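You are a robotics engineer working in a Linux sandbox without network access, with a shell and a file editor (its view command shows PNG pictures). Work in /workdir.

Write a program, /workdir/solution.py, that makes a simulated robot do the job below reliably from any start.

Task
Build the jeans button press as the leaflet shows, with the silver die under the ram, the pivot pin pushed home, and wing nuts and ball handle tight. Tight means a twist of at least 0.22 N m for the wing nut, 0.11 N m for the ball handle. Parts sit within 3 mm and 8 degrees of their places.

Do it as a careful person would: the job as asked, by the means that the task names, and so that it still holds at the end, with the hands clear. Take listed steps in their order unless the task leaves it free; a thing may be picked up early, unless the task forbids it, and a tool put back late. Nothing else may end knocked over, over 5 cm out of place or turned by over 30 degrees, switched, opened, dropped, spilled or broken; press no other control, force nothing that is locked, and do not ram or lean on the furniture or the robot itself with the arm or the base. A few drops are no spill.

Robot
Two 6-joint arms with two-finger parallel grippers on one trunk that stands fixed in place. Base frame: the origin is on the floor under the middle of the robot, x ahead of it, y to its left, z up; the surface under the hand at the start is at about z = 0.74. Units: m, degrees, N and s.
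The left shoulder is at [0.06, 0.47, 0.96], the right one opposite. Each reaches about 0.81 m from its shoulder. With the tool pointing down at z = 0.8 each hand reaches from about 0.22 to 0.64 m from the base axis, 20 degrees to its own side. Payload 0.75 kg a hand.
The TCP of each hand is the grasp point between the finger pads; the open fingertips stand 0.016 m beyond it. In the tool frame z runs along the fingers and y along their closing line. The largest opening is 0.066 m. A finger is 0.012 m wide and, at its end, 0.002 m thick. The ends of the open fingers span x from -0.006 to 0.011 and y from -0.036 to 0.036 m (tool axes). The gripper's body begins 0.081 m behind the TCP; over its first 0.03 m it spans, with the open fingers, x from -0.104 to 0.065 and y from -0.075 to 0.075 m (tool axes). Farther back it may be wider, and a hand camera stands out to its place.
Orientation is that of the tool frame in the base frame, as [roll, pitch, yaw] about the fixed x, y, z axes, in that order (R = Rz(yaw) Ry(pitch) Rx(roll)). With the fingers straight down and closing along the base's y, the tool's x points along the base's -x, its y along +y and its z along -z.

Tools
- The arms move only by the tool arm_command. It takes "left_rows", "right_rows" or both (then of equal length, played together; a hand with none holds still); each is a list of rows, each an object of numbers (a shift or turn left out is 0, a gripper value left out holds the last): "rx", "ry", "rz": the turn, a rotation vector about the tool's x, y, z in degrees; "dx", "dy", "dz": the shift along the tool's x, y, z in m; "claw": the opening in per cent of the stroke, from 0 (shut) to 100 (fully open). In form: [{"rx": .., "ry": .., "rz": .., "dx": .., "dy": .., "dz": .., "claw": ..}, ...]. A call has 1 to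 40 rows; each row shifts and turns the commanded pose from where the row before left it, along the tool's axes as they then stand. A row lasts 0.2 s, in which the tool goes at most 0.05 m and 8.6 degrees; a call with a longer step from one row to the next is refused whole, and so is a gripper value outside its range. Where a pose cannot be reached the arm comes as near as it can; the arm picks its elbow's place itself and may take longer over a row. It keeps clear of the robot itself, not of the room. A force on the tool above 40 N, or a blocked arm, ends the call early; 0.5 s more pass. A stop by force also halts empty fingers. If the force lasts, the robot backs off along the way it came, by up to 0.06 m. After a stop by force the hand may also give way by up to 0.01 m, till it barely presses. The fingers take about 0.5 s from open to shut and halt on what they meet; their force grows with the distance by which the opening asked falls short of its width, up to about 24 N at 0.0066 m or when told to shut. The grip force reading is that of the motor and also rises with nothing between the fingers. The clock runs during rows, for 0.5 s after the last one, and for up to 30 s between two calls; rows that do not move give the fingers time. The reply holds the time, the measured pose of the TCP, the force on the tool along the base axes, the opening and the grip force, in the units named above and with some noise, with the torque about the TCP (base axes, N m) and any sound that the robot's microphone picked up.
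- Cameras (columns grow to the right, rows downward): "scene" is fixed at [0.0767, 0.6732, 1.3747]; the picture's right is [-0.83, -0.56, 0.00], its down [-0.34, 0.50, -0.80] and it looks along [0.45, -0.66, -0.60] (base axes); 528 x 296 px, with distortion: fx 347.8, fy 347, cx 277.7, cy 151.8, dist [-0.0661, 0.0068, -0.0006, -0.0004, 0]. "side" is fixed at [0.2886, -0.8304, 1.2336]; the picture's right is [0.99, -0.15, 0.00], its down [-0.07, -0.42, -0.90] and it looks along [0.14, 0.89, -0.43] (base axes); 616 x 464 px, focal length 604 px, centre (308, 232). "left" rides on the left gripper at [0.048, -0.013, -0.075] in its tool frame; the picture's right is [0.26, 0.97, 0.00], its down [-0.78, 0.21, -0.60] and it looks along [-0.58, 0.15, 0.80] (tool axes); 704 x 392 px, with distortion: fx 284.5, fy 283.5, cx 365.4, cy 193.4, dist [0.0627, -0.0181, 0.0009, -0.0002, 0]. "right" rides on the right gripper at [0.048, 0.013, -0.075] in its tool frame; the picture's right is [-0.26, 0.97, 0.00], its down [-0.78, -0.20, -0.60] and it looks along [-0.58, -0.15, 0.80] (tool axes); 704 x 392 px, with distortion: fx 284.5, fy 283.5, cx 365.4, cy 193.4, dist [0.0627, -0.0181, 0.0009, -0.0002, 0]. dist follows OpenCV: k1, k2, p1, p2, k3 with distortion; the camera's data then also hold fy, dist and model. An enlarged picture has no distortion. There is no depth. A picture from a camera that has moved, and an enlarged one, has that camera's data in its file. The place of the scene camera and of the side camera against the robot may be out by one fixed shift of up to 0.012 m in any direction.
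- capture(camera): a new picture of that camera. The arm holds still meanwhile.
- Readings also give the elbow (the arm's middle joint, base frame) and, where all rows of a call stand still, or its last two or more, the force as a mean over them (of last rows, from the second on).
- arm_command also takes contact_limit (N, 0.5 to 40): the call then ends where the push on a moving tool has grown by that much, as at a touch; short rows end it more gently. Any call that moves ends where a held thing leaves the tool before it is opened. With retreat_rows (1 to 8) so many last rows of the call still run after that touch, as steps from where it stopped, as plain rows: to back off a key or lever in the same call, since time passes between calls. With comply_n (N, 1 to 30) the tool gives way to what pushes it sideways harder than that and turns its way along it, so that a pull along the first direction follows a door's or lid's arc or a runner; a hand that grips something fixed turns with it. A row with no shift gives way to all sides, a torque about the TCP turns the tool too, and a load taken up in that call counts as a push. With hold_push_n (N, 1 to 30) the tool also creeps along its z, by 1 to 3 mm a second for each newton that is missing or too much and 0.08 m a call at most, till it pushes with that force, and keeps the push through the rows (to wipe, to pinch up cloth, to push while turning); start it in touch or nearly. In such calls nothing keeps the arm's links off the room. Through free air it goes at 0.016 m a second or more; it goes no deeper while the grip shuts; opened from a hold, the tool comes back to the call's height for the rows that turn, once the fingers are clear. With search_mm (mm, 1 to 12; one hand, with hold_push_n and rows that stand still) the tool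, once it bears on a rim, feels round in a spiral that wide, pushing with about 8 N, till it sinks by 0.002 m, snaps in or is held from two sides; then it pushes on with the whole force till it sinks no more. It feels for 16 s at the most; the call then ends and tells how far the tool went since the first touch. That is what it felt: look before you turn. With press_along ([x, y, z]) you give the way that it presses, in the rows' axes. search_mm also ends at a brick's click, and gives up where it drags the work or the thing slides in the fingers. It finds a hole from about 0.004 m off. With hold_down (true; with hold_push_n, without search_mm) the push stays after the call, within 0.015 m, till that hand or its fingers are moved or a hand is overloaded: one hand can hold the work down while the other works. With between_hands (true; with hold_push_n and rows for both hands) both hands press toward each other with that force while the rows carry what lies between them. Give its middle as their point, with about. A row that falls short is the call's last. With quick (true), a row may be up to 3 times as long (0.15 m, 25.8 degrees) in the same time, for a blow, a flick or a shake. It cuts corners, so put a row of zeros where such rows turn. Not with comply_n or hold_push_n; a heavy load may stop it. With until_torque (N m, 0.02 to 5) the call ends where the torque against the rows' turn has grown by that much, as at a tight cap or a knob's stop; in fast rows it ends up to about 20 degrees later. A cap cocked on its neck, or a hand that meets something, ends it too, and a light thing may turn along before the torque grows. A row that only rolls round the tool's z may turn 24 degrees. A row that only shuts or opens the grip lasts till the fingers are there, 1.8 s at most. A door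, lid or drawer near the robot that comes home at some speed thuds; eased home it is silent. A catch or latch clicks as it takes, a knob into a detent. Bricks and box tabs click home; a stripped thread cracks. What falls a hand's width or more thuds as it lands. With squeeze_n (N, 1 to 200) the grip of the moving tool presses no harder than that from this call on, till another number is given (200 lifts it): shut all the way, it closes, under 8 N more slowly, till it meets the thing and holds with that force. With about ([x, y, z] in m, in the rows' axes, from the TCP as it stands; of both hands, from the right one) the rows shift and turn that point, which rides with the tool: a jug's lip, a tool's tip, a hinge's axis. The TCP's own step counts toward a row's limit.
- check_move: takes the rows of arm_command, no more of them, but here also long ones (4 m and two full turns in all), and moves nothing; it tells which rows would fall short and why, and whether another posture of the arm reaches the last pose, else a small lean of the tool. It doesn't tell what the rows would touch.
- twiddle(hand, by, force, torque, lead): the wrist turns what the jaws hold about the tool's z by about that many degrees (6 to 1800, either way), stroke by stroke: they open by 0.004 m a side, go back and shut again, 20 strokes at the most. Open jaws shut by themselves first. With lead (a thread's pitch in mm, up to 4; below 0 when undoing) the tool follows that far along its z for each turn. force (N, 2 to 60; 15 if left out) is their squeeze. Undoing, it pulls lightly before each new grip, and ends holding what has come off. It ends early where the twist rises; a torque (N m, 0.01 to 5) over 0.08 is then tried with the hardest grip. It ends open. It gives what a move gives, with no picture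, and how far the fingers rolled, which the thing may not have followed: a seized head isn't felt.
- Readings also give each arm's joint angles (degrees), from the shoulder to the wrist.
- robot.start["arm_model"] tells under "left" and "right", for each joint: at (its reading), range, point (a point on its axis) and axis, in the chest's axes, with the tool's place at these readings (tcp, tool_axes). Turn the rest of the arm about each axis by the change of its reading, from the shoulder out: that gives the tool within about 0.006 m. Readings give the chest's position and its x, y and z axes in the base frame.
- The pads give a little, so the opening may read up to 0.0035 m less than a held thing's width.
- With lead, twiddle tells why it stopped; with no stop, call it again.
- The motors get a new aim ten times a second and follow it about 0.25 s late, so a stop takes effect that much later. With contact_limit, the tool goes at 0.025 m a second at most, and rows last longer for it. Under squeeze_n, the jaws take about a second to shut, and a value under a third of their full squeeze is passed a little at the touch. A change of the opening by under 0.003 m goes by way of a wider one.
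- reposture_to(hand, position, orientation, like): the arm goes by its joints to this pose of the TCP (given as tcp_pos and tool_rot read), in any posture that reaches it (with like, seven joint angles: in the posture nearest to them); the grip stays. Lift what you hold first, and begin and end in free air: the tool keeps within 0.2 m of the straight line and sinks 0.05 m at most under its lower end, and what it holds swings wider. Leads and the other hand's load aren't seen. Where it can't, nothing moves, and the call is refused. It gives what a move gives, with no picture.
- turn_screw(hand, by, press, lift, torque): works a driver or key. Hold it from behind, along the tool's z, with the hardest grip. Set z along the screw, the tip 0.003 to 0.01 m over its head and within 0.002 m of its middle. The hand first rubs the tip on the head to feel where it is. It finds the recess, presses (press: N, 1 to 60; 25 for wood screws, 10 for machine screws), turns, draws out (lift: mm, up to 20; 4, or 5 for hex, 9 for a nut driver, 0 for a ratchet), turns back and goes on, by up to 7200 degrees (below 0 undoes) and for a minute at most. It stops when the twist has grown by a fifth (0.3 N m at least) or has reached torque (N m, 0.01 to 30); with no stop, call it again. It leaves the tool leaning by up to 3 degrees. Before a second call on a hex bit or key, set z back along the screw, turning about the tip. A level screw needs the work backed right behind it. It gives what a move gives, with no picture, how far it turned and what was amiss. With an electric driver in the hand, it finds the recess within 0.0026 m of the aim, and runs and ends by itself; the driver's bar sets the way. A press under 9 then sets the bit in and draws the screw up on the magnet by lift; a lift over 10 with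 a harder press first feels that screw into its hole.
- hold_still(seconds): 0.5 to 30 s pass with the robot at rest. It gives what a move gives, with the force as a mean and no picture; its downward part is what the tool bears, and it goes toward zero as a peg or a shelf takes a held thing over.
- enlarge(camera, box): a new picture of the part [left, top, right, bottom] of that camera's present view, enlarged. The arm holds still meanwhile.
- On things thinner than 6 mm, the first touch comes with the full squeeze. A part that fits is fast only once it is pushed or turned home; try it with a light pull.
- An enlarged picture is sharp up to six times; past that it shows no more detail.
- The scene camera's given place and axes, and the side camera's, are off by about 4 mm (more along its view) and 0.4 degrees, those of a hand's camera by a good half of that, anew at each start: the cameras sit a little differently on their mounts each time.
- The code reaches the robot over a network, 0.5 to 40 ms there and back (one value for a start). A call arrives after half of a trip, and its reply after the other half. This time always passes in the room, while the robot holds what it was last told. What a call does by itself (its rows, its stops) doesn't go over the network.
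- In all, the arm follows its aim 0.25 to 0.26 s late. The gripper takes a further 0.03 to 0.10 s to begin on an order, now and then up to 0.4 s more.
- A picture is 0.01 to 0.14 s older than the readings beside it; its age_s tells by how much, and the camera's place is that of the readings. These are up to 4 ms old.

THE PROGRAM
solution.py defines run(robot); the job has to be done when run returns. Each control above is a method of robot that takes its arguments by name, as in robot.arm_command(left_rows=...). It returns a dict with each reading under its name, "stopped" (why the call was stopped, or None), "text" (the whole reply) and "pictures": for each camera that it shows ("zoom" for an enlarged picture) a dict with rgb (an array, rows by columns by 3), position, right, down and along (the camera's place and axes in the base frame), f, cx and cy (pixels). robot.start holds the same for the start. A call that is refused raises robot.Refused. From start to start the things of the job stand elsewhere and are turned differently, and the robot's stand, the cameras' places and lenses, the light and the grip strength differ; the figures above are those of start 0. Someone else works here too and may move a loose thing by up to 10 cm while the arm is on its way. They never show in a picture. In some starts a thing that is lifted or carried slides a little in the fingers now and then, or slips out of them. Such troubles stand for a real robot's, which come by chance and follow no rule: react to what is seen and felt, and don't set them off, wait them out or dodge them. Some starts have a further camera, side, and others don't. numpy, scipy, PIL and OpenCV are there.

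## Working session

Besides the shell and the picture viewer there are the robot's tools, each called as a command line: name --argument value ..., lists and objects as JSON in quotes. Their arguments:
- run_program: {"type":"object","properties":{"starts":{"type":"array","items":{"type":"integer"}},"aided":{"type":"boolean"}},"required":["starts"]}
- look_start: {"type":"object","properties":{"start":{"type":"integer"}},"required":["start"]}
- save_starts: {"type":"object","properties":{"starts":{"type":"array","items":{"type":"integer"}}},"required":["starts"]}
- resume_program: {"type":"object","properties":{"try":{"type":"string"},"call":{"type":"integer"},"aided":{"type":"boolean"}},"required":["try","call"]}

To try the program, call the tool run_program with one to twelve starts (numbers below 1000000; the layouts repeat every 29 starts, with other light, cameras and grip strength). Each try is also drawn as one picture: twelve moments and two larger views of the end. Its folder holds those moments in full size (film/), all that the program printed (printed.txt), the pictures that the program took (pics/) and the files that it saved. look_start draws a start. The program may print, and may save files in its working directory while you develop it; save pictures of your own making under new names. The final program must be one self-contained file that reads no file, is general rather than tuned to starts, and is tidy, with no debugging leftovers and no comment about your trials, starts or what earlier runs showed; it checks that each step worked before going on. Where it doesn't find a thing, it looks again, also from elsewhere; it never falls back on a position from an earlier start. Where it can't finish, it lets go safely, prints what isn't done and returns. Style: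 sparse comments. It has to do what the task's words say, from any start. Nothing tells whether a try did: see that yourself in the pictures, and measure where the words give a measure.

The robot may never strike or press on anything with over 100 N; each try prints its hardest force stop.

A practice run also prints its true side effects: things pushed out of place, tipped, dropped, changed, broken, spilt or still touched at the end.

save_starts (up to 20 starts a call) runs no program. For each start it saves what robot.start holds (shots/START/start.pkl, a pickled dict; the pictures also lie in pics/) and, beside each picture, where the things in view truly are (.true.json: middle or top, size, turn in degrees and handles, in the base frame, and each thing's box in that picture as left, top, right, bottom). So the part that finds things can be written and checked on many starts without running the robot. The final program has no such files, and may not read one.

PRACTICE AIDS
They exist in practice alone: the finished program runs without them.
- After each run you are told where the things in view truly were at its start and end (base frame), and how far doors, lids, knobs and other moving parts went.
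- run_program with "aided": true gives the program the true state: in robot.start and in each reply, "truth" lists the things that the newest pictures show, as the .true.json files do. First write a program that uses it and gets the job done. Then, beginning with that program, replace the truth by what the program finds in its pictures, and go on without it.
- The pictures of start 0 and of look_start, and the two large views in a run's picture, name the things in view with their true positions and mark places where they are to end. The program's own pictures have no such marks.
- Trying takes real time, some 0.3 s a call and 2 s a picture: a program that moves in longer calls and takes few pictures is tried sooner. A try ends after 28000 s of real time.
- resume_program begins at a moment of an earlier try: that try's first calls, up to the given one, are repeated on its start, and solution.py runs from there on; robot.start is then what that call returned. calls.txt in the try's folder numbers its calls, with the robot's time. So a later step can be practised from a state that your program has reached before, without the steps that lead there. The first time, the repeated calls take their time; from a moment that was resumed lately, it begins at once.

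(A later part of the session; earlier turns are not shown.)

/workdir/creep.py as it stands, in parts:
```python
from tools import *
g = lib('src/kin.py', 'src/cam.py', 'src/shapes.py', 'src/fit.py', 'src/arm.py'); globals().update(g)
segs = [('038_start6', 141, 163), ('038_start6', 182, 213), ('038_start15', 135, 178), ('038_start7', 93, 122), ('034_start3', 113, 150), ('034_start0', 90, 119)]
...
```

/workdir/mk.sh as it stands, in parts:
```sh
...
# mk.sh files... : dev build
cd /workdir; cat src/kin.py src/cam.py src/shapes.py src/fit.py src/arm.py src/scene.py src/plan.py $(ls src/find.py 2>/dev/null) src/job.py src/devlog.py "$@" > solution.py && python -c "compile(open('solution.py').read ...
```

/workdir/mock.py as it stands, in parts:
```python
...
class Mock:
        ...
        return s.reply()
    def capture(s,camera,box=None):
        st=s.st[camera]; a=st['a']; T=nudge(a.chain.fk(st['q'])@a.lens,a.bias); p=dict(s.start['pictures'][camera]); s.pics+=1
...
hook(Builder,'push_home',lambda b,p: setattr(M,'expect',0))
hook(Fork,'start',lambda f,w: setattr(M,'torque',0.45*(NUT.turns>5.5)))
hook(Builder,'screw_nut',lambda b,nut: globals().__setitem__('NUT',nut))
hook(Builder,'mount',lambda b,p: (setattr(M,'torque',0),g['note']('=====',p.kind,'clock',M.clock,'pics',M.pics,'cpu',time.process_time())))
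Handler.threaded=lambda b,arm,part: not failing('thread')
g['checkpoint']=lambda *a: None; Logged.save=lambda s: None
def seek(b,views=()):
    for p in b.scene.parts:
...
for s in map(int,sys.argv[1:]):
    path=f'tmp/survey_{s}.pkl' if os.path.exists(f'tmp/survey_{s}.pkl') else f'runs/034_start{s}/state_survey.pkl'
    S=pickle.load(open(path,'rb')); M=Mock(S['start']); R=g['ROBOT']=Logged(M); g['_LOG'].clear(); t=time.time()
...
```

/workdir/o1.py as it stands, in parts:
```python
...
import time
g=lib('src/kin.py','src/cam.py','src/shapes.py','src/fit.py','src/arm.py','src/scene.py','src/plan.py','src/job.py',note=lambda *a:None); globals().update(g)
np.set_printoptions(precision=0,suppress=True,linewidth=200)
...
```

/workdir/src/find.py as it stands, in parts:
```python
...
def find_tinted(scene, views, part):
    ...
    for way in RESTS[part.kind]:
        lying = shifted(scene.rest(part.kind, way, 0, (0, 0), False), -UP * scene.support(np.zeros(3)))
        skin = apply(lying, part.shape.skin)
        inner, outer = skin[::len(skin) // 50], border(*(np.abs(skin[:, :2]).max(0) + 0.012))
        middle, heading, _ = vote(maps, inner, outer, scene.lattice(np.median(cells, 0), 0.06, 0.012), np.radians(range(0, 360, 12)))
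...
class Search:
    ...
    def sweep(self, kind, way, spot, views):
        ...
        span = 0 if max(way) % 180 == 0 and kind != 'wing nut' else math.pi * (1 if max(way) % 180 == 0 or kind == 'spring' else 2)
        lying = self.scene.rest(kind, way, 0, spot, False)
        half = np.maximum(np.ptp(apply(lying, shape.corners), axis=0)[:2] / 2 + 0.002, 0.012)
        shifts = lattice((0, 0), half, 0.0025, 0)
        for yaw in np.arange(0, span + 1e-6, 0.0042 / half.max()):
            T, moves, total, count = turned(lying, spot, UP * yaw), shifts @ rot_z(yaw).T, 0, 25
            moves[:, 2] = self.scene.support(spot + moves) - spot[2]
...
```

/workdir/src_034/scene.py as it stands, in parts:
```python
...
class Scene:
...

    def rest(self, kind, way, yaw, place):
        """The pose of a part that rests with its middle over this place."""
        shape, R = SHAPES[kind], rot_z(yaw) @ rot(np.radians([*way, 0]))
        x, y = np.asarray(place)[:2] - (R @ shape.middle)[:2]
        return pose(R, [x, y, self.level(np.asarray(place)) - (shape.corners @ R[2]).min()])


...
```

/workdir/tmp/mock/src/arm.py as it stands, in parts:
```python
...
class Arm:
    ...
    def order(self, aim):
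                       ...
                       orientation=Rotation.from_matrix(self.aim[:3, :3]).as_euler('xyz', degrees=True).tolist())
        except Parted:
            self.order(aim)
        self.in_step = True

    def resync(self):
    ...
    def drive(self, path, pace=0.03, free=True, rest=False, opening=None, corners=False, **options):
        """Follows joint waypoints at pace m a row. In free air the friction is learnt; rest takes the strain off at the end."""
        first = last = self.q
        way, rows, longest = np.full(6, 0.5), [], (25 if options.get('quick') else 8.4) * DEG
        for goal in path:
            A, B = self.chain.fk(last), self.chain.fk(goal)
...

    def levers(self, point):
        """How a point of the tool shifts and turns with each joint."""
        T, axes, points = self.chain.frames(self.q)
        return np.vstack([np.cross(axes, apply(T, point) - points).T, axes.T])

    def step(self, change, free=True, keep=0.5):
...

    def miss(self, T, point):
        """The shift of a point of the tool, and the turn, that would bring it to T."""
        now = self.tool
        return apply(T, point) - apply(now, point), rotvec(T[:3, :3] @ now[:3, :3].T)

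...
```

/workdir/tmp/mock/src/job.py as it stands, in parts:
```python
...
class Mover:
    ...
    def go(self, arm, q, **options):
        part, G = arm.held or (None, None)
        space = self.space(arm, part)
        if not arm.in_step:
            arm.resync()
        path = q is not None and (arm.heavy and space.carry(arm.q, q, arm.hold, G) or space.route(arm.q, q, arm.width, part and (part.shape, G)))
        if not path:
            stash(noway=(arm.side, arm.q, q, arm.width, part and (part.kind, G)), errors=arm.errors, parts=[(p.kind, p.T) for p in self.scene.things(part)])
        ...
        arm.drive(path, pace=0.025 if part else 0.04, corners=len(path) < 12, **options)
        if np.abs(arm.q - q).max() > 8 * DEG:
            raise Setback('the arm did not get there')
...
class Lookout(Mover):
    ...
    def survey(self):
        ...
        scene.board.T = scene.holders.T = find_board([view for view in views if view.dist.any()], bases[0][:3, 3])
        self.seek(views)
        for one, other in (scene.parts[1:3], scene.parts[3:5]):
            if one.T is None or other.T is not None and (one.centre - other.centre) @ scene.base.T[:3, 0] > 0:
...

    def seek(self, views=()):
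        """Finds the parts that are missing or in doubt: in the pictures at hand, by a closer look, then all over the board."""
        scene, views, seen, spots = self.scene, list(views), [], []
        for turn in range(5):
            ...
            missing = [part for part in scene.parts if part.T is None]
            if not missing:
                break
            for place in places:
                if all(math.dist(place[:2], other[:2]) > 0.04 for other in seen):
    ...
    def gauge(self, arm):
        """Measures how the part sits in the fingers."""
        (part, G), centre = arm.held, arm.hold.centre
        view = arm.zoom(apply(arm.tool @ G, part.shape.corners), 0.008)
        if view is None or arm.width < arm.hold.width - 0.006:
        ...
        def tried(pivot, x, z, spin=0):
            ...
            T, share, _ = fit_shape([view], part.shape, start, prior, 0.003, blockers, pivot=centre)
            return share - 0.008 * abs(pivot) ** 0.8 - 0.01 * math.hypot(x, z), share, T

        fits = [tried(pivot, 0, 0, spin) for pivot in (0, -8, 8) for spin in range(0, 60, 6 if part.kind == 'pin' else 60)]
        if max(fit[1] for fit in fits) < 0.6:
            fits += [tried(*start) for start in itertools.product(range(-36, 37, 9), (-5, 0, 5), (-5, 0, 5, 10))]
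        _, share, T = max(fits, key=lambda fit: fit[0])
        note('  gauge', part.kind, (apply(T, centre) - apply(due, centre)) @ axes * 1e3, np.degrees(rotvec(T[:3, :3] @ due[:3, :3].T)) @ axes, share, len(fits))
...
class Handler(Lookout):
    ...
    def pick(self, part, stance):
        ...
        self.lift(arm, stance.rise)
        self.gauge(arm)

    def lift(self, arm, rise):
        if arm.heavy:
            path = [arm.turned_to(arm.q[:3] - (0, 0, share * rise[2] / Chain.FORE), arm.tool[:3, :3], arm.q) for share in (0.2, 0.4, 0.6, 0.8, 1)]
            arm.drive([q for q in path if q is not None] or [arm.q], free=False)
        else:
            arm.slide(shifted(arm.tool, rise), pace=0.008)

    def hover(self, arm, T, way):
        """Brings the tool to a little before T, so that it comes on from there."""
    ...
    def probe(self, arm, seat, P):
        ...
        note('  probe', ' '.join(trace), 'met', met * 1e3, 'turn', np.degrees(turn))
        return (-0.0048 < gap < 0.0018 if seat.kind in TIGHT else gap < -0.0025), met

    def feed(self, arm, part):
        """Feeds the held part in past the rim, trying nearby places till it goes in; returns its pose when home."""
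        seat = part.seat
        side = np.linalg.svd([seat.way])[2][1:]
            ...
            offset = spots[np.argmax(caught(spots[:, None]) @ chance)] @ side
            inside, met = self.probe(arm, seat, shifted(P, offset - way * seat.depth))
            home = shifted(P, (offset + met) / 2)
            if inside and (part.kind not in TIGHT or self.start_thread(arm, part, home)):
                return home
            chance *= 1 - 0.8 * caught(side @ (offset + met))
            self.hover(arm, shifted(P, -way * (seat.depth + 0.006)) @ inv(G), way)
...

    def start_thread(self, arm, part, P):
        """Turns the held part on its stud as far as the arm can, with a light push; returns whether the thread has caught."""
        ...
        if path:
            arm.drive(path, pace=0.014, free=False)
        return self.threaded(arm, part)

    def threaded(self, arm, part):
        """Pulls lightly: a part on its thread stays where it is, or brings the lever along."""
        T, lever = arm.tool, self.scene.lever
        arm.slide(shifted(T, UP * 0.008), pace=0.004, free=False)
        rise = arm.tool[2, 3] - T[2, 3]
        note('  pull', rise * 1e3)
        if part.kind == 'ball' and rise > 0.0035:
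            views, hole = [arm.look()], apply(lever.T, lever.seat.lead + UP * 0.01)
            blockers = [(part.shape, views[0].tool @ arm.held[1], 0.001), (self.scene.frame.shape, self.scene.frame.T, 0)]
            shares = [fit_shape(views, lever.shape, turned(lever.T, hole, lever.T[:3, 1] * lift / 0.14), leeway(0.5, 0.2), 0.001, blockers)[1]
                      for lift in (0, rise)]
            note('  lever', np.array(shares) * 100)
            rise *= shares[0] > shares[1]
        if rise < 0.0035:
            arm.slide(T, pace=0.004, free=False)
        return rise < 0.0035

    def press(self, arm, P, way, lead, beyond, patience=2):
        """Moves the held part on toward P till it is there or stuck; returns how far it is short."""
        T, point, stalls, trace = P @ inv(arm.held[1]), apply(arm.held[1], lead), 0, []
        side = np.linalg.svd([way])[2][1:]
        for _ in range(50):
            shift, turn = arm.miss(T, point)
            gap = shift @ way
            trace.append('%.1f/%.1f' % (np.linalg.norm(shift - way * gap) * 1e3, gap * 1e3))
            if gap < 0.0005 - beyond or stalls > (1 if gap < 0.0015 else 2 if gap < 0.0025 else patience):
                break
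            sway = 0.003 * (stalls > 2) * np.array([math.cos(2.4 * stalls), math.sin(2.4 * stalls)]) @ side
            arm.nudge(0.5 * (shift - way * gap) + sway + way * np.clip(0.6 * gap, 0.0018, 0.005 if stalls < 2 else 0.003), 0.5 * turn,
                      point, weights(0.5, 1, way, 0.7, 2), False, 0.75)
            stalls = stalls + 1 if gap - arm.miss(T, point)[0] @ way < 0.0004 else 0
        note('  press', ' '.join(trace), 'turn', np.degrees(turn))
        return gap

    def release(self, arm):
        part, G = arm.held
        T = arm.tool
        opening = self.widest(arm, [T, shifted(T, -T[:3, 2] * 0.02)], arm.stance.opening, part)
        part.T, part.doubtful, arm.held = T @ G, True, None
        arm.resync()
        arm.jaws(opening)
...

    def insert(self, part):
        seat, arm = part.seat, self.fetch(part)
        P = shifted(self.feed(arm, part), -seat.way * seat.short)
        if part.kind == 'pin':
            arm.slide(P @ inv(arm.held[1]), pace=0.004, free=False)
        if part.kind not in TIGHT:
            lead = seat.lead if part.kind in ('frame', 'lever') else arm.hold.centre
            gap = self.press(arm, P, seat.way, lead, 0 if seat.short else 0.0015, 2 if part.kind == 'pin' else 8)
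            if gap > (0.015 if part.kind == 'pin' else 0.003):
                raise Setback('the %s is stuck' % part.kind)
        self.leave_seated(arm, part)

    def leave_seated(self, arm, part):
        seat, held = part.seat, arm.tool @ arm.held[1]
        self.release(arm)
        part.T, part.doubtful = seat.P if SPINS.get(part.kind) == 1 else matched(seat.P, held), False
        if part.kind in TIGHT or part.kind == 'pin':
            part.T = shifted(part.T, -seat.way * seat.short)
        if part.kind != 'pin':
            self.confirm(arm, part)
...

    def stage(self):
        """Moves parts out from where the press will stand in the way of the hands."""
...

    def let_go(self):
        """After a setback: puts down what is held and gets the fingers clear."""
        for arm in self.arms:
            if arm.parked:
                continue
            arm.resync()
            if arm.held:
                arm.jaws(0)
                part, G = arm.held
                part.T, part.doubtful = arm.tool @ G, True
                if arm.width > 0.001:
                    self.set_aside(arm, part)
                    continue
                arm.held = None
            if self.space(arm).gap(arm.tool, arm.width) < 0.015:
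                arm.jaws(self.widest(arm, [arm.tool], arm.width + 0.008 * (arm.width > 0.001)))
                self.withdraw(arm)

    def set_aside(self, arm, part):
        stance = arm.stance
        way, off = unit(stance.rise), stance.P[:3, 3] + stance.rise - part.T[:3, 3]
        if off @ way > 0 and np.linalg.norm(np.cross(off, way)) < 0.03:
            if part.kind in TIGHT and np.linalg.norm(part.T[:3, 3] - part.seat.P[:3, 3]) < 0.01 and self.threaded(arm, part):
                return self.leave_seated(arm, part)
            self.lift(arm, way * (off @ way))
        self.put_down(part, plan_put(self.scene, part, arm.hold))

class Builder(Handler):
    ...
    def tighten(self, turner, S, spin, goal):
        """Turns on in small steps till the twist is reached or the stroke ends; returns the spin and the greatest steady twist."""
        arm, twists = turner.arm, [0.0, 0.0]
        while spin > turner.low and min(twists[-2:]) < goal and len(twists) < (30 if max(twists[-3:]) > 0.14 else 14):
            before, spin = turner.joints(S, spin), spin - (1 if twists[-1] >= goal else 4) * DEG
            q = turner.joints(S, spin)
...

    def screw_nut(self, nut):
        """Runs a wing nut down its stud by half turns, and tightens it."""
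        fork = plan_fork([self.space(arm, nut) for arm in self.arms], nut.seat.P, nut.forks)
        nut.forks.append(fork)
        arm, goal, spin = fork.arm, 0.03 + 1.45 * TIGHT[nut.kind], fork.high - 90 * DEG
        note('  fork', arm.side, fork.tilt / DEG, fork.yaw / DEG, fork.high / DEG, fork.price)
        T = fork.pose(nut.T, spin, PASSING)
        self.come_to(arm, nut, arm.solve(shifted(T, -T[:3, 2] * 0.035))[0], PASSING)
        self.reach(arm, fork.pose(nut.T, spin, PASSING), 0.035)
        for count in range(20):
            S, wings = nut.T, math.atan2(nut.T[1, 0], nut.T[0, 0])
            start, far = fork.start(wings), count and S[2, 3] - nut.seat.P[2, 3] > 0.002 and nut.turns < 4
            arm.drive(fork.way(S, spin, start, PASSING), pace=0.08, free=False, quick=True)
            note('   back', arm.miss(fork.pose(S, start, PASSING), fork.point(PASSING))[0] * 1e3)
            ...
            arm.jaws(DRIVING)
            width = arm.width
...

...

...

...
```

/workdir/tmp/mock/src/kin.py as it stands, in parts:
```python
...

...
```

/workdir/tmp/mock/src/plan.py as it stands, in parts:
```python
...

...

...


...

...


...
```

```bash
cd /workdir; cat > ed.py <<'E'
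def edit(path, pairs):
    s = open(path).read()
    for a, b in pairs:
        assert s.count(a) == 1, (path, s.count(a), a[:70])
        s = s.replace(a, b)
    open(path, 'w').write(s)


def swap(path, first, following, new):
    """replace from `first` up to (not including) `following`"""
    s = open(path).read()
    assert s.count(first) == 1, (path, s.count(first), first)
    i = s.index(first); j = s.index(following, i + 1) if following else len(s)
    open(path, 'w').write(s[:i] + new + s[j:])
E
python - <<'E'
from ed import *
edit('src/arm.py', [
("""        first = last = self.q
        way, rows, longest = np.full(6, 0.5), [], (25 if options.get('quick') else 8.4) * DEG
""", """        if not self.in_step:
            self.resync()
        first = last = self.q
        way, rows, longest = np.full(6, 0.5), [], (25 if options.get('quick') else 8.4) * DEG
        if 'until_torque' in options:
            # The first row tells about which axis the torque is felt.
            rows, self.aim = [{'rz': 2.5}], self.aim @ pose(rot_z(2.5 * DEG))
"""),
("""        except Parted:
            self.resync()
            nearest""", """        except Parted:
            if 'until_torque' in options:
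                raise
            nearest"""),
("""    def levers(self, point):
        \"\"\"How a point of the tool shifts and turns with each joint.\"\"\"
        T, axes, points = self.chain.frames(self.q)
        return np.vstack([np.cross(axes, apply(T, point) - points).T, axes.T])
""", """    def levers(self, point, q=None):
        \"\"\"How a point of the tool shifts and turns with each joint.\"\"\"
        T, axes, points = self.chain.frames(self.q if q is None else q)
        return np.vstack([np.cross(axes, apply(T, point) - points).T, axes.T])

    def fitted(self, T, point, joints):
        \"\"\"The joint angles that bring a point of the tool to its place in T by these joints alone; the tool may lean.\"\"\"
        q, care = self.q.copy(), weights(0.2, 2, twist=0.2)
        for _ in range(5):
            A = (care @ self.levers(point, q))[:, joints]
            q[joints] += np.linalg.solve(A.T @ A + np.eye(len(joints)) / (15 * DEG) ** 2, A.T @ care @ np.r_[self.miss(T, point, q)])
        return q

    def ease(self, change, resting):
        \"\"\"Shifts the joints' aims and gives them time to creep there, while one joint rests.\"\"\"
        aim = self.chain.solve(self.aim, self.q)[0] + change
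        aim[resting] = self.q[resting] + self.band(self.q)[:, resting].mean()
        self.order(aim)
        self._call(self.robot.hold_still, seconds=1)
"""),
("""    def miss(self, T, point):
        \"\"\"The shift of a point of the tool, and the turn, that would bring it to T.\"\"\"
        now = self.tool
""", """    def miss(self, T, point, q=None):
        \"\"\"The shift of a point of the tool, and the turn, that would bring it to T.\"\"\"
        now = self.fk(self.q if q is None else q)
"""),
])

edit('src/scene.py', [
("'frame': [((28, 0, 134), X, 27.4, 13, 0), ((22, 0, 134), Y, 26, 13, 0.4)]", "'frame': [((28, 0, 129), X, 27.4, 13, 0), ((22, 0, 129), Y, 26, 13, 0.4)]"),
("""class Part:
""", """def lying(kind, way, yaw):
    \"\"\"The pose of a part that rests in this way with its middle over the origin.\"\"\"
    shape, R = SHAPES[kind], rot_z(yaw) @ rot(np.radians([*way, 0]))
    return pose(R, -np.r_[(R @ shape.middle)[:2], (shape.corners @ R[2]).min()])


class Part:
"""),
("""    def rest(self, kind, way, yaw, place, lean=True):
        \"\"\"The pose of a part that rests with its middle over this place; over an edge it leans.\"\"\"
        shape, R = SHAPES[kind], rot_z(yaw) @ rot(np.radians([*way, 0]))
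        x, y = np.asarray(place)[:2] - (R @ shape.middle)[:2]
        T = pose(R, [x, y, self.support(np.r_[place[:2], BOARD_Z]) - (shape.corners @ R[2]).min()])
        if lean and kind in MASS:
            P, centre = apply(T, shape.skin), apply(T, MASS[kind][1])
""", """    def rest(self, kind, way, yaw, place):
        \"\"\"The pose of a part that rests with its middle over this place; over an edge it leans.\"\"\"
        T = shifted(lying(kind, way, yaw), (*place[:2], self.support(place)))
        if kind in MASS:
            P, centre = apply(T, SHAPES[kind].skin), apply(T, MASS[kind][1])
"""),
("    def carry(self, start, goal, hold, G):", "    def carry(self, start, goal, hold, G, toil=0.97):"),
("arm.toil(q, held) > 0.97:", "arm.toil(q, held) > toil:"),
])
edit('src/find.py', [
("""        lying = shifted(scene.rest(part.kind, way, 0, (0, 0), False), -UP * scene.support(np.zeros(3)))
        skin = apply(lying, part.shape.skin)
""", """        skin = apply(lying(part.kind, way, 0), part.shape.skin)
"""),
("""        lying = self.scene.rest(kind, way, 0, spot, False)
        half = np.maximum(np.ptp(apply(lying, shape.corners), axis=0)""", """        start = shifted(lying(kind, way, 0), spot)
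        half = np.maximum(np.ptp(apply(start, shape.corners), axis=0)"""),
("turned(lying, spot, UP * yaw)", "turned(start, spot, UP * yaw)"),
])
edit('src/plan.py', [
("""            self.q_lifted, self.q_over = (hold.arm.turned_to(self.q[:3] - (0, lean, rise[2] / Chain.FORE - 1.2 * lean), self.T[:3, :3], self.q)
                                          for lean in (0, 2 * DEG))
""", """            self.q_lifted = hold.arm.turned_to(self.q[:3] - (0, 0, rise[2] / Chain.FORE), self.T[:3, :3], self.q)
            self.q_over = hold.arm.solve(shifted(self.T, 0.6 * rise), self.q)[0] - np.radians([0, 3, 0, 0, 0, 0])
"""),
("""    def widen(self, lying):
        \"\"\"Opens the fingers so far that they pass a part that lies askew; False if they cannot.\"\"\"
        own = apply(inv(self.T) @ lying,""", """    def widen(self, P):
        \"\"\"Opens the fingers so far that they pass a part that lies askew at P; False if they cannot.\"\"\"
        own = apply(inv(self.T) @ P,"""),
("P = scene.rest(kind, way, yaw, scene.board.T[:3, 3])", "P = scene.board.T @ lying(kind, way, yaw)"),
("""        stance = station.check([hold], 0)
        if stance:
            return stance
""", """        stance = station.check([hold], 0)
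        if stance and (not arm.heavy or spaces[arm].carry(arm.q, stance.q_over, hold, arm.held[1])):
            return stance
        if stance:
            station.costs.flat[station.costs.argmin()] = math.inf
"""),
("""def plan_put(scene, part, hold):
    \"\"\"A stance at which a held part can be put down out of the way.\"\"\"
    spaces = {hold.arm: Space(scene, hold.arm, scene.points(part))}
    stations = [station.rate([hold], spaces) for station in free_stations(scene, part.kind, spaces[hold.arm])]
""", """def plan_put(scene, part, arm):
    \"\"\"A stance at which a held part can be put down out of the way.\"\"\"
    spaces, hold = {arm: Space(scene, arm, scene.points(part))}, arm.hold
    stations = [station.rate([hold], spaces) for station in free_stations(scene, part.kind, spaces[arm])]
"""),
("""    def way(self, S, start, end, skew=np.zeros(3)):
        shares = np.linspace(0, 1, 2 + int(abs(end - start) / ARC))[1:]
        return [self.joints(shifted(S, skew * share), start + (end - start) * share) for share in shares]
""", """    def way(self, S, start, end, skew=np.zeros(3)):
        \"\"\"Joint waypoints between two spins; over the whole arc the axis shifts by skew.\"\"\"
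        return [self.joints(shifted(S, skew * (self.high - spin) / (self.high - self.low)), spin)
                for spin in np.linspace(start, end, 2 + int(abs(end - start) / ARC))[1:]]
"""),
])
swap('src/plan.py', 'class Fork:', 'def plan_pin(', '''class Fork:
    """The parted fingers as a fork that drives a nut by its wings: the tool leans clear of the frame and rolls about its own axis."""

    HEIGHT, OPENING = 0.011, PASSING

    def __init__(self, arm, tilt, yaw):
        self.arm, self.tilt, self.yaw = arm, tilt, yaw
        self.lean = rot(rot_z(yaw)[:, 1] * tilt)
        self.high = self.low = self.price = None

    @property
    def twist(self):
        return self.arm.twist * math.cos(self.tilt)

    @property
    def spin(self):
        x = self.lean.T @ self.arm.tool[:3, 0]
        return self.low - 1 + (math.atan2(x[1], x[0]) - self.low + 1) % (2 * math.pi)

    def tips(self, opening):
        """How high the fingertips are in the mean, for the lower one to stay above the washer."""
        return max(0.0045, (opening / 2 + 0.003) * math.sin(self.tilt))

    def point(self, opening):
        """The point of the tool that lies on the nut's axis."""
        return TIP - (0, 0, (self.HEIGHT - self.tips(opening)) / math.cos(self.tilt))

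    def pose(self, S, spin, opening):
        R = self.lean @ rot_z(spin) * (1, -1, -1)
        return pose(R, S[:3, 3] + UP * self.HEIGHT - R @ self.point(opening))

    def joints(self, S, spin, opening=DRIVING):
        roll = self.arm.solve(self.pose(S, spin, opening), self.arm.q)[0][5]
        return self.arm.reaching(self.point(opening), S[:3, 3] + UP * self.HEIGHT, roll)

    def way(self, S, start, end, opening):
        return [self.joints(S, spin, opening) for spin in np.linspace(start, end, 2 + int(abs(end - start) / (22 * DEG)))]

    def wings(self, S):
        """The highest spin of the wings behind which the fingers can still close in."""
        return self.high + 38 * DEG - (self.high + 38 * DEG - heading(S)) % math.pi

    def awkwardness(self, poses, shunned):
        cost = np.max([strain(self.arm, poses @ pose(None, (0, 0, -back))) * share for back, share in ((0, 1), (0.035, 0.5))], 0)
        return cost + (self.tilt / (17 * DEG)) ** 2 + 2 * sum(
            type(other) is type(self) and other.arm is self.arm and angle_between(self.lean, other.lean) < 0.15 for other in shunned)

    def narrowness(self, space, poses, q):
        return np.array([5 * max(1 - min(space.gap(T, self.OPENING), space.forearm(j)) / 0.0065, 0) ** 2 for T, j in zip(poses, q)])


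class Wrench(Fork):
    """The fingers shut on the nut's hub, where the wings cannot slip past them; good for a short stroke from the spin high."""

    HEIGHT, OPENING = 0.006, 0.028

    def __init__(self, arm, tilt, yaw, high):
        super().__init__(arm, tilt, yaw)
        self.high, self.low = high, high - 80 * DEG

    def tips(self, opening):
        across, along = np.abs(self.lean @ rot_z(self.high))[2, :2]
        return 0.005 * across + max(0.0025, 0.009 * along + 0.001, (opening / 2 + 0.002) * along - 0.001)


def plan_fork(spaces, S, shunned):
    """The best fork with room for strokes of half a turn."""
    options, spins = [], -np.arange(36) * 10 * DEG
    for space, tilt, yaw in itertools.product(above(spaces, S), range(6, 40, 3), range(0, 360, 15)):
        fork = Fork(space.arm, tilt * DEG, yaw * DEG)
        poses = np.array([fork.pose(S, spin, PASSING) for spin in spins])
        cost = fork.awkwardness(poses, shunned)
        options.append((cost.min(), cost, fork, space, poses))
    best, windows = None, (np.arange(36)[:, None] + np.arange(24)) % 36
    for least, cost, fork, space, poses in sorted(options, key=lambda option: option[0]):
        if least >= (best.price if best else math.inf):
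            break
        q = space.arm.solve(poses)[0]
        cost += fork.narrowness(space, poses, q)
        prices = np.where(np.abs(np.diff(q[windows], axis=1)).max((1, 2)) < 0.4, cost[windows].max(1), np.inf)
        first = prices.argmin()
        fork.high, fork.low, fork.price = spins[first], spins[first] - 230 * DEG, prices[first]
        if fork.price < (best.price if best else least + 7):
            best = fork
    if best is None:
        raise Setback('no way to turn the wing nut')
    return best


def plan_wrench(spaces, S, shunned):
    """The best wrench for a nut whose wings stand as in S."""
    options, best = [], None
    for space, tilt, yaw, half in itertools.product(above(spaces, S), range(3, 34, 3), range(0, 360, 15), (0, math.pi)):
        wrench = Wrench(space.arm, tilt * DEG, yaw * DEG, heading(S) + half - 20 * DEG)
        poses = np.array([wrench.pose(S, spin, wrench.OPENING) for spin in np.linspace(wrench.high, wrench.low + 15 * DEG, 5)])
        cost = wrench.awkwardness(poses, shunned) + (poses[0, 2, 1] / 0.3) ** 2 + 0.3 * space.arm.parked
        options.append((cost.max(), cost, wrench, space, poses))
    for least, cost, wrench, space, poses in sorted(options, key=lambda option: option[0]):
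        if least >= (best.price if best else math.inf):
            break
        q = space.arm.solve(poses)[0]
        narrow = wrench.narrowness(space, poses, q)
        wrench.price = np.max(cost + narrow)
        if narrow.max() < 5 and np.abs(np.diff(q, axis=0)).max() < 0.5 and wrench.price < (best.price if best else math.inf):
            best = wrench
    if best is None:
        raise Setback('no way to tighten the wing nut')
    return best


''')
edit('src/kin.py', [("def tool_axes(", "def heading(T):\n    return math.atan2(T[1, 0], T[0, 0])\n\n\ndef tool_axes(")])
E
grep -n "atan2" src/*.py | cut -c1-170
```

```text
src/job.py:675:            S, wings = nut.T, math.atan2(nut.T[1, 0], nut.T[0, 0])
src/job.py:751:            spin, twist = orbit.high + 0.3 - (orbit.high + 0.3 - math.atan2(M[1, 0], M[0, 0])) % (2 * math.pi), 1.0
src/kin.py:71:    return math.atan2(T[1, 0], T[0, 0])
src/kin.py:95:    return T @ pose(rot_z(math.atan2(M[1, 0] - M[0, 1], M[0, 0] + M[1, 1])))
src/plan.py:323:        return self.low - 1 + (math.atan2(x[1], x[0]) - self.low + 1) % (2 * math.pi)
src/scene.py:211:        yaw = math.atan2(M[1, 0] - M[0, 1], M[0, 0] + M[1, 1])
```

```bash
cd /workdir; python - <<'E'
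from ed import *
edit('src/plan.py', [("self.high + 38 * DEG - (self.high + 38 * DEG - heading(S)) % math.pi", "self.high + 42 * DEG - (self.high + 42 * DEG - heading(S)) % math.pi")])
edit('src/scene.py', [
("self.built = self.doubtful = False", "self.built = self.doubtful = self.snug = False"),
("""        return apply(self.T, self.shape.middle)
""", """        return apply(self.T, self.shape.middle)

    @property
    def height(self):
        \"\"\"How far it is above its seat.\"\"\"
        return self.T[2, 3] - self.seat.P[2, 3]
""")])
J = 'src/job.py'
edit(J, [
("""        path = q is not None and (arm.heavy and space.carry(arm.q, q, arm.hold, G) or space.route(arm.q, q, arm.width, part and (part.shape, G)))
""", """        if arm.heavy:
            goals = [q] + [arm.turned_to(q[:3] + np.radians([0, k, -2 * k]), arm.fk(q)[:3, :3], q) for k in (1, 2, 3)]
            paths = (space.carry(arm.q, goal, arm.hold, G, toil) for toil in (0.97, 1.1) for goal in goals if goal is not None)
            path, options = next(filter(None, paths), None), {'rest': True}
        else:
            path = q is not None and space.route(arm.q, q, arm.width, part and (part.shape, G))
"""),
("if np.abs(arm.q - q).max() > 8 * DEG:", "if np.abs(arm.q - path[-1]).max() > 8 * DEG:"),
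("        self.seek(views)\n", "        self.seek(scene.parts, views)\n"),
("""    def seek(self, views=()):
        \"\"\"Finds the parts that are missing or in doubt: in the pictures at hand, by a closer look, then all over the board.\"\"\"
""", """    def seek(self, wanted, views=()):
        \"\"\"Finds parts that are missing or in doubt: in the pictures at hand, by a closer look, then all over the board.\"\"\"
"""),
("""            if not missing:
                break
""", """            if not any(part in wanted or part in doubtful for part in missing):
                break
"""),
("""        if part.T is None:
            self.seek()
""", """        if part.T is None:
            self.seek([part])
"""),
("""                    if any(part.doubtful for part in self.scene.parts):
                        self.seek()
""", """                    self.seek([part for part in self.scene.parts if part.doubtful])
"""),
("""        (part, G), centre = arm.held, arm.hold.centre
""", """        part, G = arm.held
        centre = apply(inv(G) @ arm.hold.G, arm.hold.centre)
"""),
("""            return share - 0.008 * abs(pivot) ** 0.8 - 0.01 * math.hypot(x, z), share, T
""", """            return share - 0.008 * abs(pivot) ** 0.8 - 0.012 * math.hypot(x, z) ** 0.6, share, T
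"""),
("""            fits += [tried(*start) for start in itertools.product(range(-36, 37, 9), (-5, 0, 5), (-5, 0, 5, 10))]
""", """            down = unit(-axes[2, ::2])
            fits += [tried(pivot, *down * far) for pivot in (0, -9, 9, -18, 18) for far in range(4, 33 if part.shape.radius > 0.04 else 13, 4)]
        if max(fit[1] for fit in fits) < 0.6:
            fits += [tried(*start) for start in itertools.product(range(-36, 37, 9), (-5, 0, 5), (-5, 0, 5, 10))]
"""),
("self.put_down(part, plan_put(self.scene, part, arm.hold))", "self.put_down(part, plan_put(self.scene, part, arm))"),
("""        return (-0.0048 < gap < 0.0018 if seat.kind in TIGHT else gap < -0.0025), met
""", """        low, high = {'wing nut': (-0.0048, 0.0018), 'ball': (-0.009, 0.0018)}.get(seat.kind, (-1, -0.0025))
        return low < gap < high, met

    def lower(self, arm, P):
        \"\"\"Lowers the frame toward P, its pose at the tips of the studs; returns as probe does.

        The shoulder cannot lift it out there. So the wrist is set first, for the place to which one joint alone then swings it.
        \"\"\"
        G = arm.held[1]
        T, point, holes = P @ inv(G), G[:3, 3], apply(G, [(-0.085, 0, 0), (0.085, 0, 0)])
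        fall = 1 if arm.fitted(T, point, [0, 1, 2, 3, 4, 5])[1] > arm.q[1] + 0.8 * DEG else 2
        q = arm.fitted(T, point, sorted({0, fall, 2, 3, 4, 5}))
        if angle_between(arm.fk(q), T) > 3.5 * DEG:
            raise Setback('the frame cannot be held level over the studs')
        q[fall] = arm.q[1] if fall == 1 else q[2] - 2 * DEG
        arm.drive([q], pace=0.006, free=False, rest=True)
        stalls, fixes, begun, met, trace = 0, 0, False, np.zeros(3), []
        for _ in range(60):
            q = arm.fitted(T, point, [fall, 3, 4, 5])
            trim = (q - arm.q) * (0, 0, 0, 1, 1, 1)
            aside = (apply(arm.fk(q - trim), holes) - apply(arm.fk(q), holes)) * (1, 1, 0)
            gaps = (apply(arm.tool, holes) - apply(T, holes))[:, 2]
            trace.append('%.1f/%.1f' % (np.linalg.norm(aside, axis=1).max() * 1e3, gaps.mean() * 1e3))
            if gaps.min() > -0.001 and stalls < 3:
                met = aside.mean(0)
            if gaps.max() < -0.003 or stalls > (9 if gaps.min() > 0.003 else 6 if fall == 1 else 3):
                break
            if gaps.min() > 0.0015 and fixes < (14 if begun else 8) and np.linalg.norm(aside, axis=1).max() > (0.0009 if begun else 0.0005):
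                arm.ease(0.55 * trim, fall)
                fixes += 1
                trace[-1] += 'T'
                continue
            push = np.clip(0.35 * gaps.min(), 0.0018, 0.007) / -arm.levers(point)[2, fall]
            arm.step(np.eye(6)[fall] * push, gaps.min() > 0.003 and stalls < 4, 0.75 if fall == 1 else 0.5)
            gain = gaps.mean() - (apply(arm.tool, point) - apply(T, point))[2]
            stalls, begun = stalls + 1 if gain < 0.0006 else 0, True
        note('  lower', fall, ' '.join(trace), 'met', met * 1e3, 'gaps', gaps * 1e3, 'turn', np.degrees(arm.miss(T, point)[1]))
        return gaps.max() < -0.003, met

    def peek(self, arm, ball):
        \"\"\"Holds the ball aside, so that the camera sees the end of the lever.\"\"\"
        seat, G, frame, space = ball.seat, arm.held[1], self.scene.frame, self.space(arm, ball)
        marks = apply(seat.P, [(x, y, 0) for x in (-0.01, 0.01) for y in (-0.006, 0.006)] + [UP * seat.depth])
        over = shifted(matched(seat.P, arm.tool @ G), UP * (seat.depth + 0.016)) @ inv(G)
        for far, yaw in itertools.product((0.012, 0.022, 0.032, 0.045, 0.06), range(0, 360, 30)):
            T = shifted(over, rot_z(yaw * DEG)[:, 0] * far)
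            view, screens = arm.outlook(T), ((ball.shape, T @ G), (fingers(32), T), (frame.shape, frame.T))
            if view.inside(view.project(marks), 25).all() and not any(
                    shape.hides(apply(inv(U), marks), apply(inv(U), view.T[:3, 3]), 0.003).any() for shape, U in screens):
                path = space.gap(T, arm.width, (ball.shape, G)) > 0.006 and arm.line(T)
                if path:
                    note('  peek', far * 1e3, yaw)
                    return arm.drive(path, pace=0.008, rest=True)
"""),
("""        \"\"\"Feeds the held part in past the rim, trying nearby places till it goes in; returns its pose when home.\"\"\"
""", """        \"\"\"Feeds the held part into its seat, trying nearby places till it goes in.\"\"\"
"""),
("""            self.gauge(arm)
            self.aim(arm, seat.target, apply(seat.P, seat.lead) - seat.way * seat.depth)
""", """            self.gauge(arm)
            if part.kind == 'ball':
                self.peek(arm, part)
            self.aim(arm, seat.target, apply(seat.P, seat.lead) - seat.way * seat.depth)
"""),
("""            inside, met = self.probe(arm, seat, shifted(P, offset - way * seat.depth))
            home = shifted(P, (offset + met) / 2)
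            if inside and (part.kind not in TIGHT or self.start_thread(arm, part, home)):
                return home
""", """            rim = shifted(P, offset - way * seat.depth)
            inside, met = self.lower(arm, rim) if arm.heavy else self.probe(arm, seat, rim)
            if inside and (self.start_thread if part.kind in TIGHT else self.push_in)(arm, part, shifted(P, (offset + met) / 2)):
                return
"""),
("""    def start_thread(self, arm, part, P):""", """    def push_in(self, arm, part, P):
        \"\"\"Takes a part that is past the rim on toward P; returns whether it is in far enough to be let go.\"\"\"
        seat = part.seat
        P, lead = shifted(P, -seat.way * seat.short), seat.lead if part.kind in ('frame', 'lever') else arm.hold.centre
        if part.kind == 'pin':
            arm.slide(P @ inv(arm.held[1]), pace=0.004, free=False)
        patience, allowed = {'pin': (2, 0.015), 'frame': (5, 0.0045)}.get(part.kind, (8, 0.003))
        return self.press(arm, P, seat.way, lead, 0 if seat.short else 0.0015, patience) < allowed

    def start_thread(self, arm, part, P):"""),
("""            arm.drive(path, pace=0.014, free=False)
        return self.threaded(arm, part)
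""", """            arm.drive(path, pace=0.014, free=False)
        part.turns = len(path) * ARC / (2 * math.pi)
        return self.threaded(arm, part)
"""),
("point, weights(0.5, 1, way, 0.7, 2), False, 0.75)", "point, weights(0.5, 1, way, 0.7, 0.6 if arm.heavy else 2), False, 0.75)"),
("""            spin, twist = self.run_down(orbit, S, np.mean(skews or [np.zeros(3)], 0))""",
 """            spin, twist = self.run_down(orbit, S, np.mean(skews or [np.zeros(3)], 0), 150 if ball.turns < 4.3 else 60, drag + 0.1)"""),
("""        arm, twists = turner.arm, [0.0, 0.0]
        while spin > turner.low and min(twists[-2:]) < goal and len(twists) < (30 if max(twists[-3:]) > 0.14 else 14):
""", """        arm, twists, least = turner.arm, [0.0, 0.0], turner.arm.width - 0.0035
        while spin > turner.low and min(twists[-2:]) < goal and len(twists) < (34 if max(twists[-3:]) > 0.12 else 16) and arm.width > least:
"""),
])
swap(J, "    def threaded(self, arm, part):", "    def press(self, arm, P, way", '''    def threaded(self, arm, part):
        """Pulls lightly: a part on its thread stays where it is, or brings along what it is screwed to."""
        seat, G, ball = part.seat, arm.held[1], part.kind == 'ball'
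        start, stud, lever, frame = arm.tool, seat.P[:3, 3], self.scene.lever, self.scene.frame
        if ball:
            start = shifted(start, UP * max(stud[2] + seat.short - (start @ G)[2, 3], 0))
            arm.slide(start, pace=0.004, free=False)
            target, hinge, turns = lever, lever.seat.lead + UP * 0.01, (0.3, 2, 2)
        else:
            target, hinge, turns = frame, apply(inv(frame.T), stud) * (-1.4, 0, 0), (0.4, 1, 0.3)

        def found(view, starts, shift):
            blockers = [(part.shape, view.tool @ G, 0.001)] + [(frame.shape, frame.T, 0)] * ball
            fits = [fit_shape([view], target.shape, T, leeway(shift, turns, T[:3, :3]), 0.0015, blockers, 400, hinge) for T in starts]
            return max(fits, key=lambda fit: fit[1])

        first, centre = arm.look(), apply(target.T, hinge)
        before = found(first, [turned(target.T, centre, UP * yaw * DEG) for yaw in ((0, -1, 1, -2, 2, -3, 3) if ball else (0,))], 0.7)[0]
        start, tip, way, pull = arm.tool, apply(before @ inv(target.T), stud), UP, UP * 0.008
        if ball:
            way, side = unit(np.cross(tip - first.T[:3, 3], before[:3, 0])), lever.seat.P[:3, 1]
            off = (tip - lever.seat.P[:3, 3]) @ side
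            pull = max((UP * rise + side * np.clip(aside, -0.004 - off, 0.004 - off) for rise in (0.006, 0.009) for aside in (-0.005, 0.005)),
                       key=lambda pull: abs(pull @ way))
        arm.slide(shifted(start, pull), pace=0.004, free=False)
        if ball:
            arm.settle(shifted(start, pull), 0.0015, G[:3, 3], 3)
        moved = (arm.tool @ G - start @ G)[:3, 3]
        caught = not ball and moved[2] < 0.0018
        note('  pull', pull * 1e3, 'moved', moved * 1e3, 'seen', moved @ way * 1e3)
        if not caught and abs(moved @ way) > 0.0015:
            swing = np.cross(tip - centre, moved) / np.sum((tip - centre) ** 2)
            after, share, count = found(arm.look(), [turned(before, centre, swing * k) for k in (0, 0.5, 1)], 0.4)
            followed = (apply(after @ inv(before), tip) - tip) @ way / (moved @ way)
            caught = share > 0.35 and followed > 0.5
            note('  followed', followed, share, count)
        tell(part.kind)
        if caught:
            arm.slide(start, pace=0.004, free=False)
        return caught

''')
swap(J, "    def insert(self, part):", "    def stage(self):", '''    def insert(self, part):
        arm = self.fetch(part)
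        self.feed(arm, part)
        self.leave_seated(arm, part)

    def leave_seated(self, arm, part):
        """Lets go of a part on its seat, and makes sure that it is there."""
        if arm.held:
            self.release(arm)
        seat = part.seat
        part.T, part.doubtful = seat.P if SPINS.get(part.kind) == 1 else matched(seat.P, part.T), False
        if part.kind in TIGHT or part.kind == 'pin':
            part.T = shifted(part.T, -seat.way * seat.short)
        if part.kind != 'pin':
            self.confirm(arm, part)
        part.built = True
        tell(part.kind)

''')
swap(J, "    def let_go(self):", "    def set_aside(", '''    def let_go(self):
        """After a setback: puts down what is held and gets the fingers clear."""
        for arm in self.arms:
            if arm.parked:
                continue
            arm.resync()
            part = arm.held and arm.held[0]
            if part:
                with contextlib.suppress(Halted):
                    arm.jaws(0)
                part.T, part.doubtful = arm.tool @ arm.held[1], True
                if arm.width > 0.001:
                    self.set_aside(arm, part)
                    continue
                arm.held = None
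            if self.space(arm).gap(arm.tool, arm.width) < 0.015:
                arm.jaws(self.widest(arm, [arm.tool], arm.width + 0.008 * (arm.width > 0.001)))
                self.withdraw(arm)
            if part and np.linalg.norm(part.T[:3, 3] - part.seat.P[:3, 3]) < part.seat.depth + 0.025:
                with contextlib.suppress(Setback):
                    self.leave_seated(arm, part)

''')
swap(J, "    def screw_nut(self, nut):", "    def screw_ball(self, ball):", '''    def screw_nut(self, nut):
        for _ in range(5):
            if not nut.snug:
                self.run_nut_down(nut)
            twist = self.tighten_nut(nut)
            nut.snug = twist > 0.14
            if twist > 1.45 * TIGHT[nut.kind]:
                return
        raise Setback('the wing nut does not get tight')

    def come_over(self, nut, fork, spin):
        nut.forks.append(fork)
        T = fork.pose(nut.T, spin, fork.OPENING)
        note('  ' + type(fork).__name__, fork.arm.side, fork.tilt / DEG, fork.yaw / DEG, fork.high / DEG, fork.price, 'slope', T[2, 1])
        self.come_to(fork.arm, nut, fork.arm.solve(shifted(T, -T[:3, 2] * 0.035))[0], fork.OPENING)

    def run_nut_down(self, nut):
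        """Turns a wing nut on by half turns till it comes to a stop on its washer."""
        fork = plan_fork([self.space(arm, nut) for arm in self.arms], nut.seat.P, nut.forks)
        arm, spin, stops = fork.arm, fork.high - 90 * DEG, 0
        self.come_over(nut, fork, spin)
        self.reach(arm, fork.pose(nut.T, spin, PASSING), 0.035)
        for count in range(26):
            S, wings, near = nut.T, fork.wings(nut.T), nut.height < 0.002 or nut.turns > 4.4
            # Near the washer the strokes end at two places in turn, so that wings that have stayed behind look it.
            start, end, quick = min(wings - 15 * DEG, fork.high), fork.low + 30 * DEG * (near and count % 2), count > 0 and not near
            arm.drive(fork.way(S, spin, start, PASSING), pace=0.08, free=False, quick=True)
            arm.settle(fork.pose(S, start, PASSING), 0.002, fork.point(PASSING), 4)
            arm.jaws(DRIVING)
            try:
                arm.drive(fork.way(S, start, end, DRIVING), pace=0.08 if quick else 0.03, free=False, until_torque=0.16 if near else 0.22, quick=quick)
                spin, stiff = end, fork.twist > 0.22 or arm.miss(fork.pose(S, end, DRIVING), fork.point(DRIVING))[0][2] < -0.0045
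            except Halted as halt:
                spin, stiff = fork.spin, not isinstance(halt, Parted)
            note('  stroke', count, 'near' if near else '', 'STIFF' if stiff else '', 'from', (fork.high - start) / DEG, 'by', (start - spin) / DEG, 'twist %.2f' % fork.twist, 'width', arm.width * 1e3,
                 'miss', arm.miss(fork.pose(S, spin, DRIVING), fork.point(DRIVING))[0] * 1e3)
            turns = max(wings - LAG - spin, 0) / (2 * math.pi)
            nut.turns += turns
            nut.T = due = at(S, 0, 0, -np.clip(nut.height, 0, PITCH * turns) * 1000, rot_z(-2 * math.pi * turns))
            arm.drive(fork.way(S, spin, spin + 20 * DEG, PASSING), pace=0.03, free=False)
            spin += 20 * DEG
            arm.jaws(PASSING)
            if stiff or near or count % 4 == 0:
                self.aim(arm, nut.seat.target, nut.centre)
                self.watch(arm, nut)
                lag = wrap(2 * (heading(nut.T) - heading(due))) / 2
                stops = stops + 1 if stiff or abs(lag) > 19 * DEG else 0
                note('  lag', lag / DEG, 'turns', nut.turns)
                tell(nut.kind)
                if stops > (0 if nut.height < 0.001 else 1 if nut.height < 0.0018 else 5):
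                    nut.snug = True
                    return self.withdraw(arm, 0.035)
        raise Setback('the wing nut does not go down')

    def tighten_nut(self, nut):
        """One stroke with the fingers shut on the hub; returns the twist that was reached."""
        wrench = plan_wrench([self.space(arm, nut) for arm in self.arms], nut.T, nut.forks)
        arm, wings = wrench.arm, heading(nut.T)
        self.come_over(nut, wrench, wrench.high)
        change = wrap(2 * (heading(nut.T) - wings)) / 2
        if abs(change) > 25 * DEG:
            raise Setback('the wings do not stand as expected')
        wrench.high, wrench.low = wrench.high + change, wrench.low + change
        self.reach(arm, wrench.pose(nut.T, wrench.high, wrench.OPENING), 0.035)
        arm.jaws(0)
        note('  hub', arm.width * 1e3, 'miss', arm.miss(wrench.pose(nut.T, wrench.high, wrench.OPENING), TIP)[0] * 1e3)
        if not 0.011 < arm.width < 0.021:
            raise Setback('missed the hub of the wing nut')
        spin, twist = self.tighten(wrench, shifted(nut.T, -UP * 0.003), wrench.high, 1.85 * TIGHT[nut.kind])
        nut.T = nut.T @ pose(rot_z(min(spin + 20 * DEG - wrench.high, 0)))
        arm.jaws(wrench.OPENING + 0.004)
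        self.withdraw(arm, 0.035)
        self.watch(arm, nut)
        tell(nut.kind)
        return twist

''')
swap(J, "    def run_down(self, orbit, S, skew):", "    def measure_pin(", '''    def run_down(self, orbit, S, skew, longest, limit):
        """One quick stroke, in pieces of at most so many degrees, till the twist passes the limit; returns the last spin and twist."""
        arm, spin = orbit.arm, orbit.high
        for end in np.linspace(orbit.high, orbit.low, 2 + int((orbit.high - orbit.low) / (longest * DEG)))[1:]:
            try:
                arm.drive(orbit.way(S, spin, end, skew), pace=0.03, free=False, until_torque=0.15)
                spin, twist = end, orbit.twist
            except Halted:
                arm.resync()
                spin, twist = spin + 0.5 - (spin + 0.5 - heading(inv(S) @ arm.tool @ orbit.hold.G)) % (2 * math.pi), 1.0
            note('   piece', (orbit.high - spin) / DEG, twist)
            if twist > limit:
                break
        arm.jaws(orbit.hold.width + SLACK)
        return spin, twist

''')
edit('mock.py', [
("hook(Fork,'start',lambda f,w: setattr(M,'torque',0.45*(NUT.turns>5.5)))", "hook(Fork,'wings',lambda f,w: (setattr(M,'torque',0.45*(NUT.turns>5.5)),setattr(M,'expect',0.014)))"),
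("def seek(b,views=()):", "def seek(b,wanted,views=()):"),
("path=f'tmp/survey_{s}.pkl' if os.path.exists(f'tmp/survey_{s}.pkl') else f'runs/034_start{s}/state_survey.pkl'",
 "path=next(p for p in (f'runs/038_start{s}/state_survey.pkl',f'tmp/survey_{s}.pkl',f'runs/034_start{s}/state_survey.pkl') if os.path.exists(p))"),
("Handler.threaded=lambda b,arm,part: not failing('thread')", "_thr=Handler.threaded\nHandler.threaded=lambda b,arm,part: (_thr(b,arm,part),not failing('thread'))[1]"),
("    def capture(s,camera,box=None):", "    def hold_still(s,seconds):\n        s.clock+=seconds; return s.reply()\n    def capture(s,camera,box=None):"),
])
E
export OMP_NUM_THREADS=1; (timeout 550 python mock.py 0 1 2 3 4 5 6 7 > tmp/m1.txt 2>&1 &); timeout 550 python mock.py 8 9 10 11 12 13 14 15 17 > tmp/m2.txt 2>&1; cat tmp/m1.txt tmp/m2.txt | cut -c1-420
```

```text
START 0 left [] calls 822 pics 180 clock 1240 cpu 41
START 1 left [] calls 862 pics 188 clock 1339 cpu 31
START 2 left [] calls 806 pics 174 clock 1239 cpu 31
START 3 left [] calls 791 pics 166 clock 1195 cpu 37
START 4 left [] calls 848 pics 186 clock 1317 cpu 42
START 5 left [] calls 878 pics 187 clock 1341 cpu 42
START 6 left [] calls 864 pics 188 clock 1312 cpu 37
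START 7 left [] calls 801 pics 169 clock 1257 cpu 51
START 8 left ['wing nut', 'silver die', 'brass die', 'black die', 'spring', 'ram', 'lever', 'pin', 'ball', 'the last check'] calls 377 pics 81 clock 530 cpu 35
    7 x out of reach 
START 9 left [] calls 858 pics 188 clock 1316 cpu 36
START 10 left [] calls 847 pics 180 clock 1274 cpu 55
START 11 left [] calls 848 pics 186 clock 1297 cpu 34
START 12 left [] calls 808 pics 166 clock 1225 cpu 37
START 13 left [] calls 880 pics 188 clock 1321 cpu 41
START 14 left [] calls 824 pics 175 clock 1209 cpu 31
START 15 left ['wing nut', 'silver die', 'brass die', 'black die', 'spring', 'ram', 'lever', 'pin', 'ball', 'the last check'] calls 267 pics 55 clock 392 cpu 51
    7 x no way to grip the wing nut 
START 17 left [] calls 846 pics 188 clock 1289 cpu 57
```

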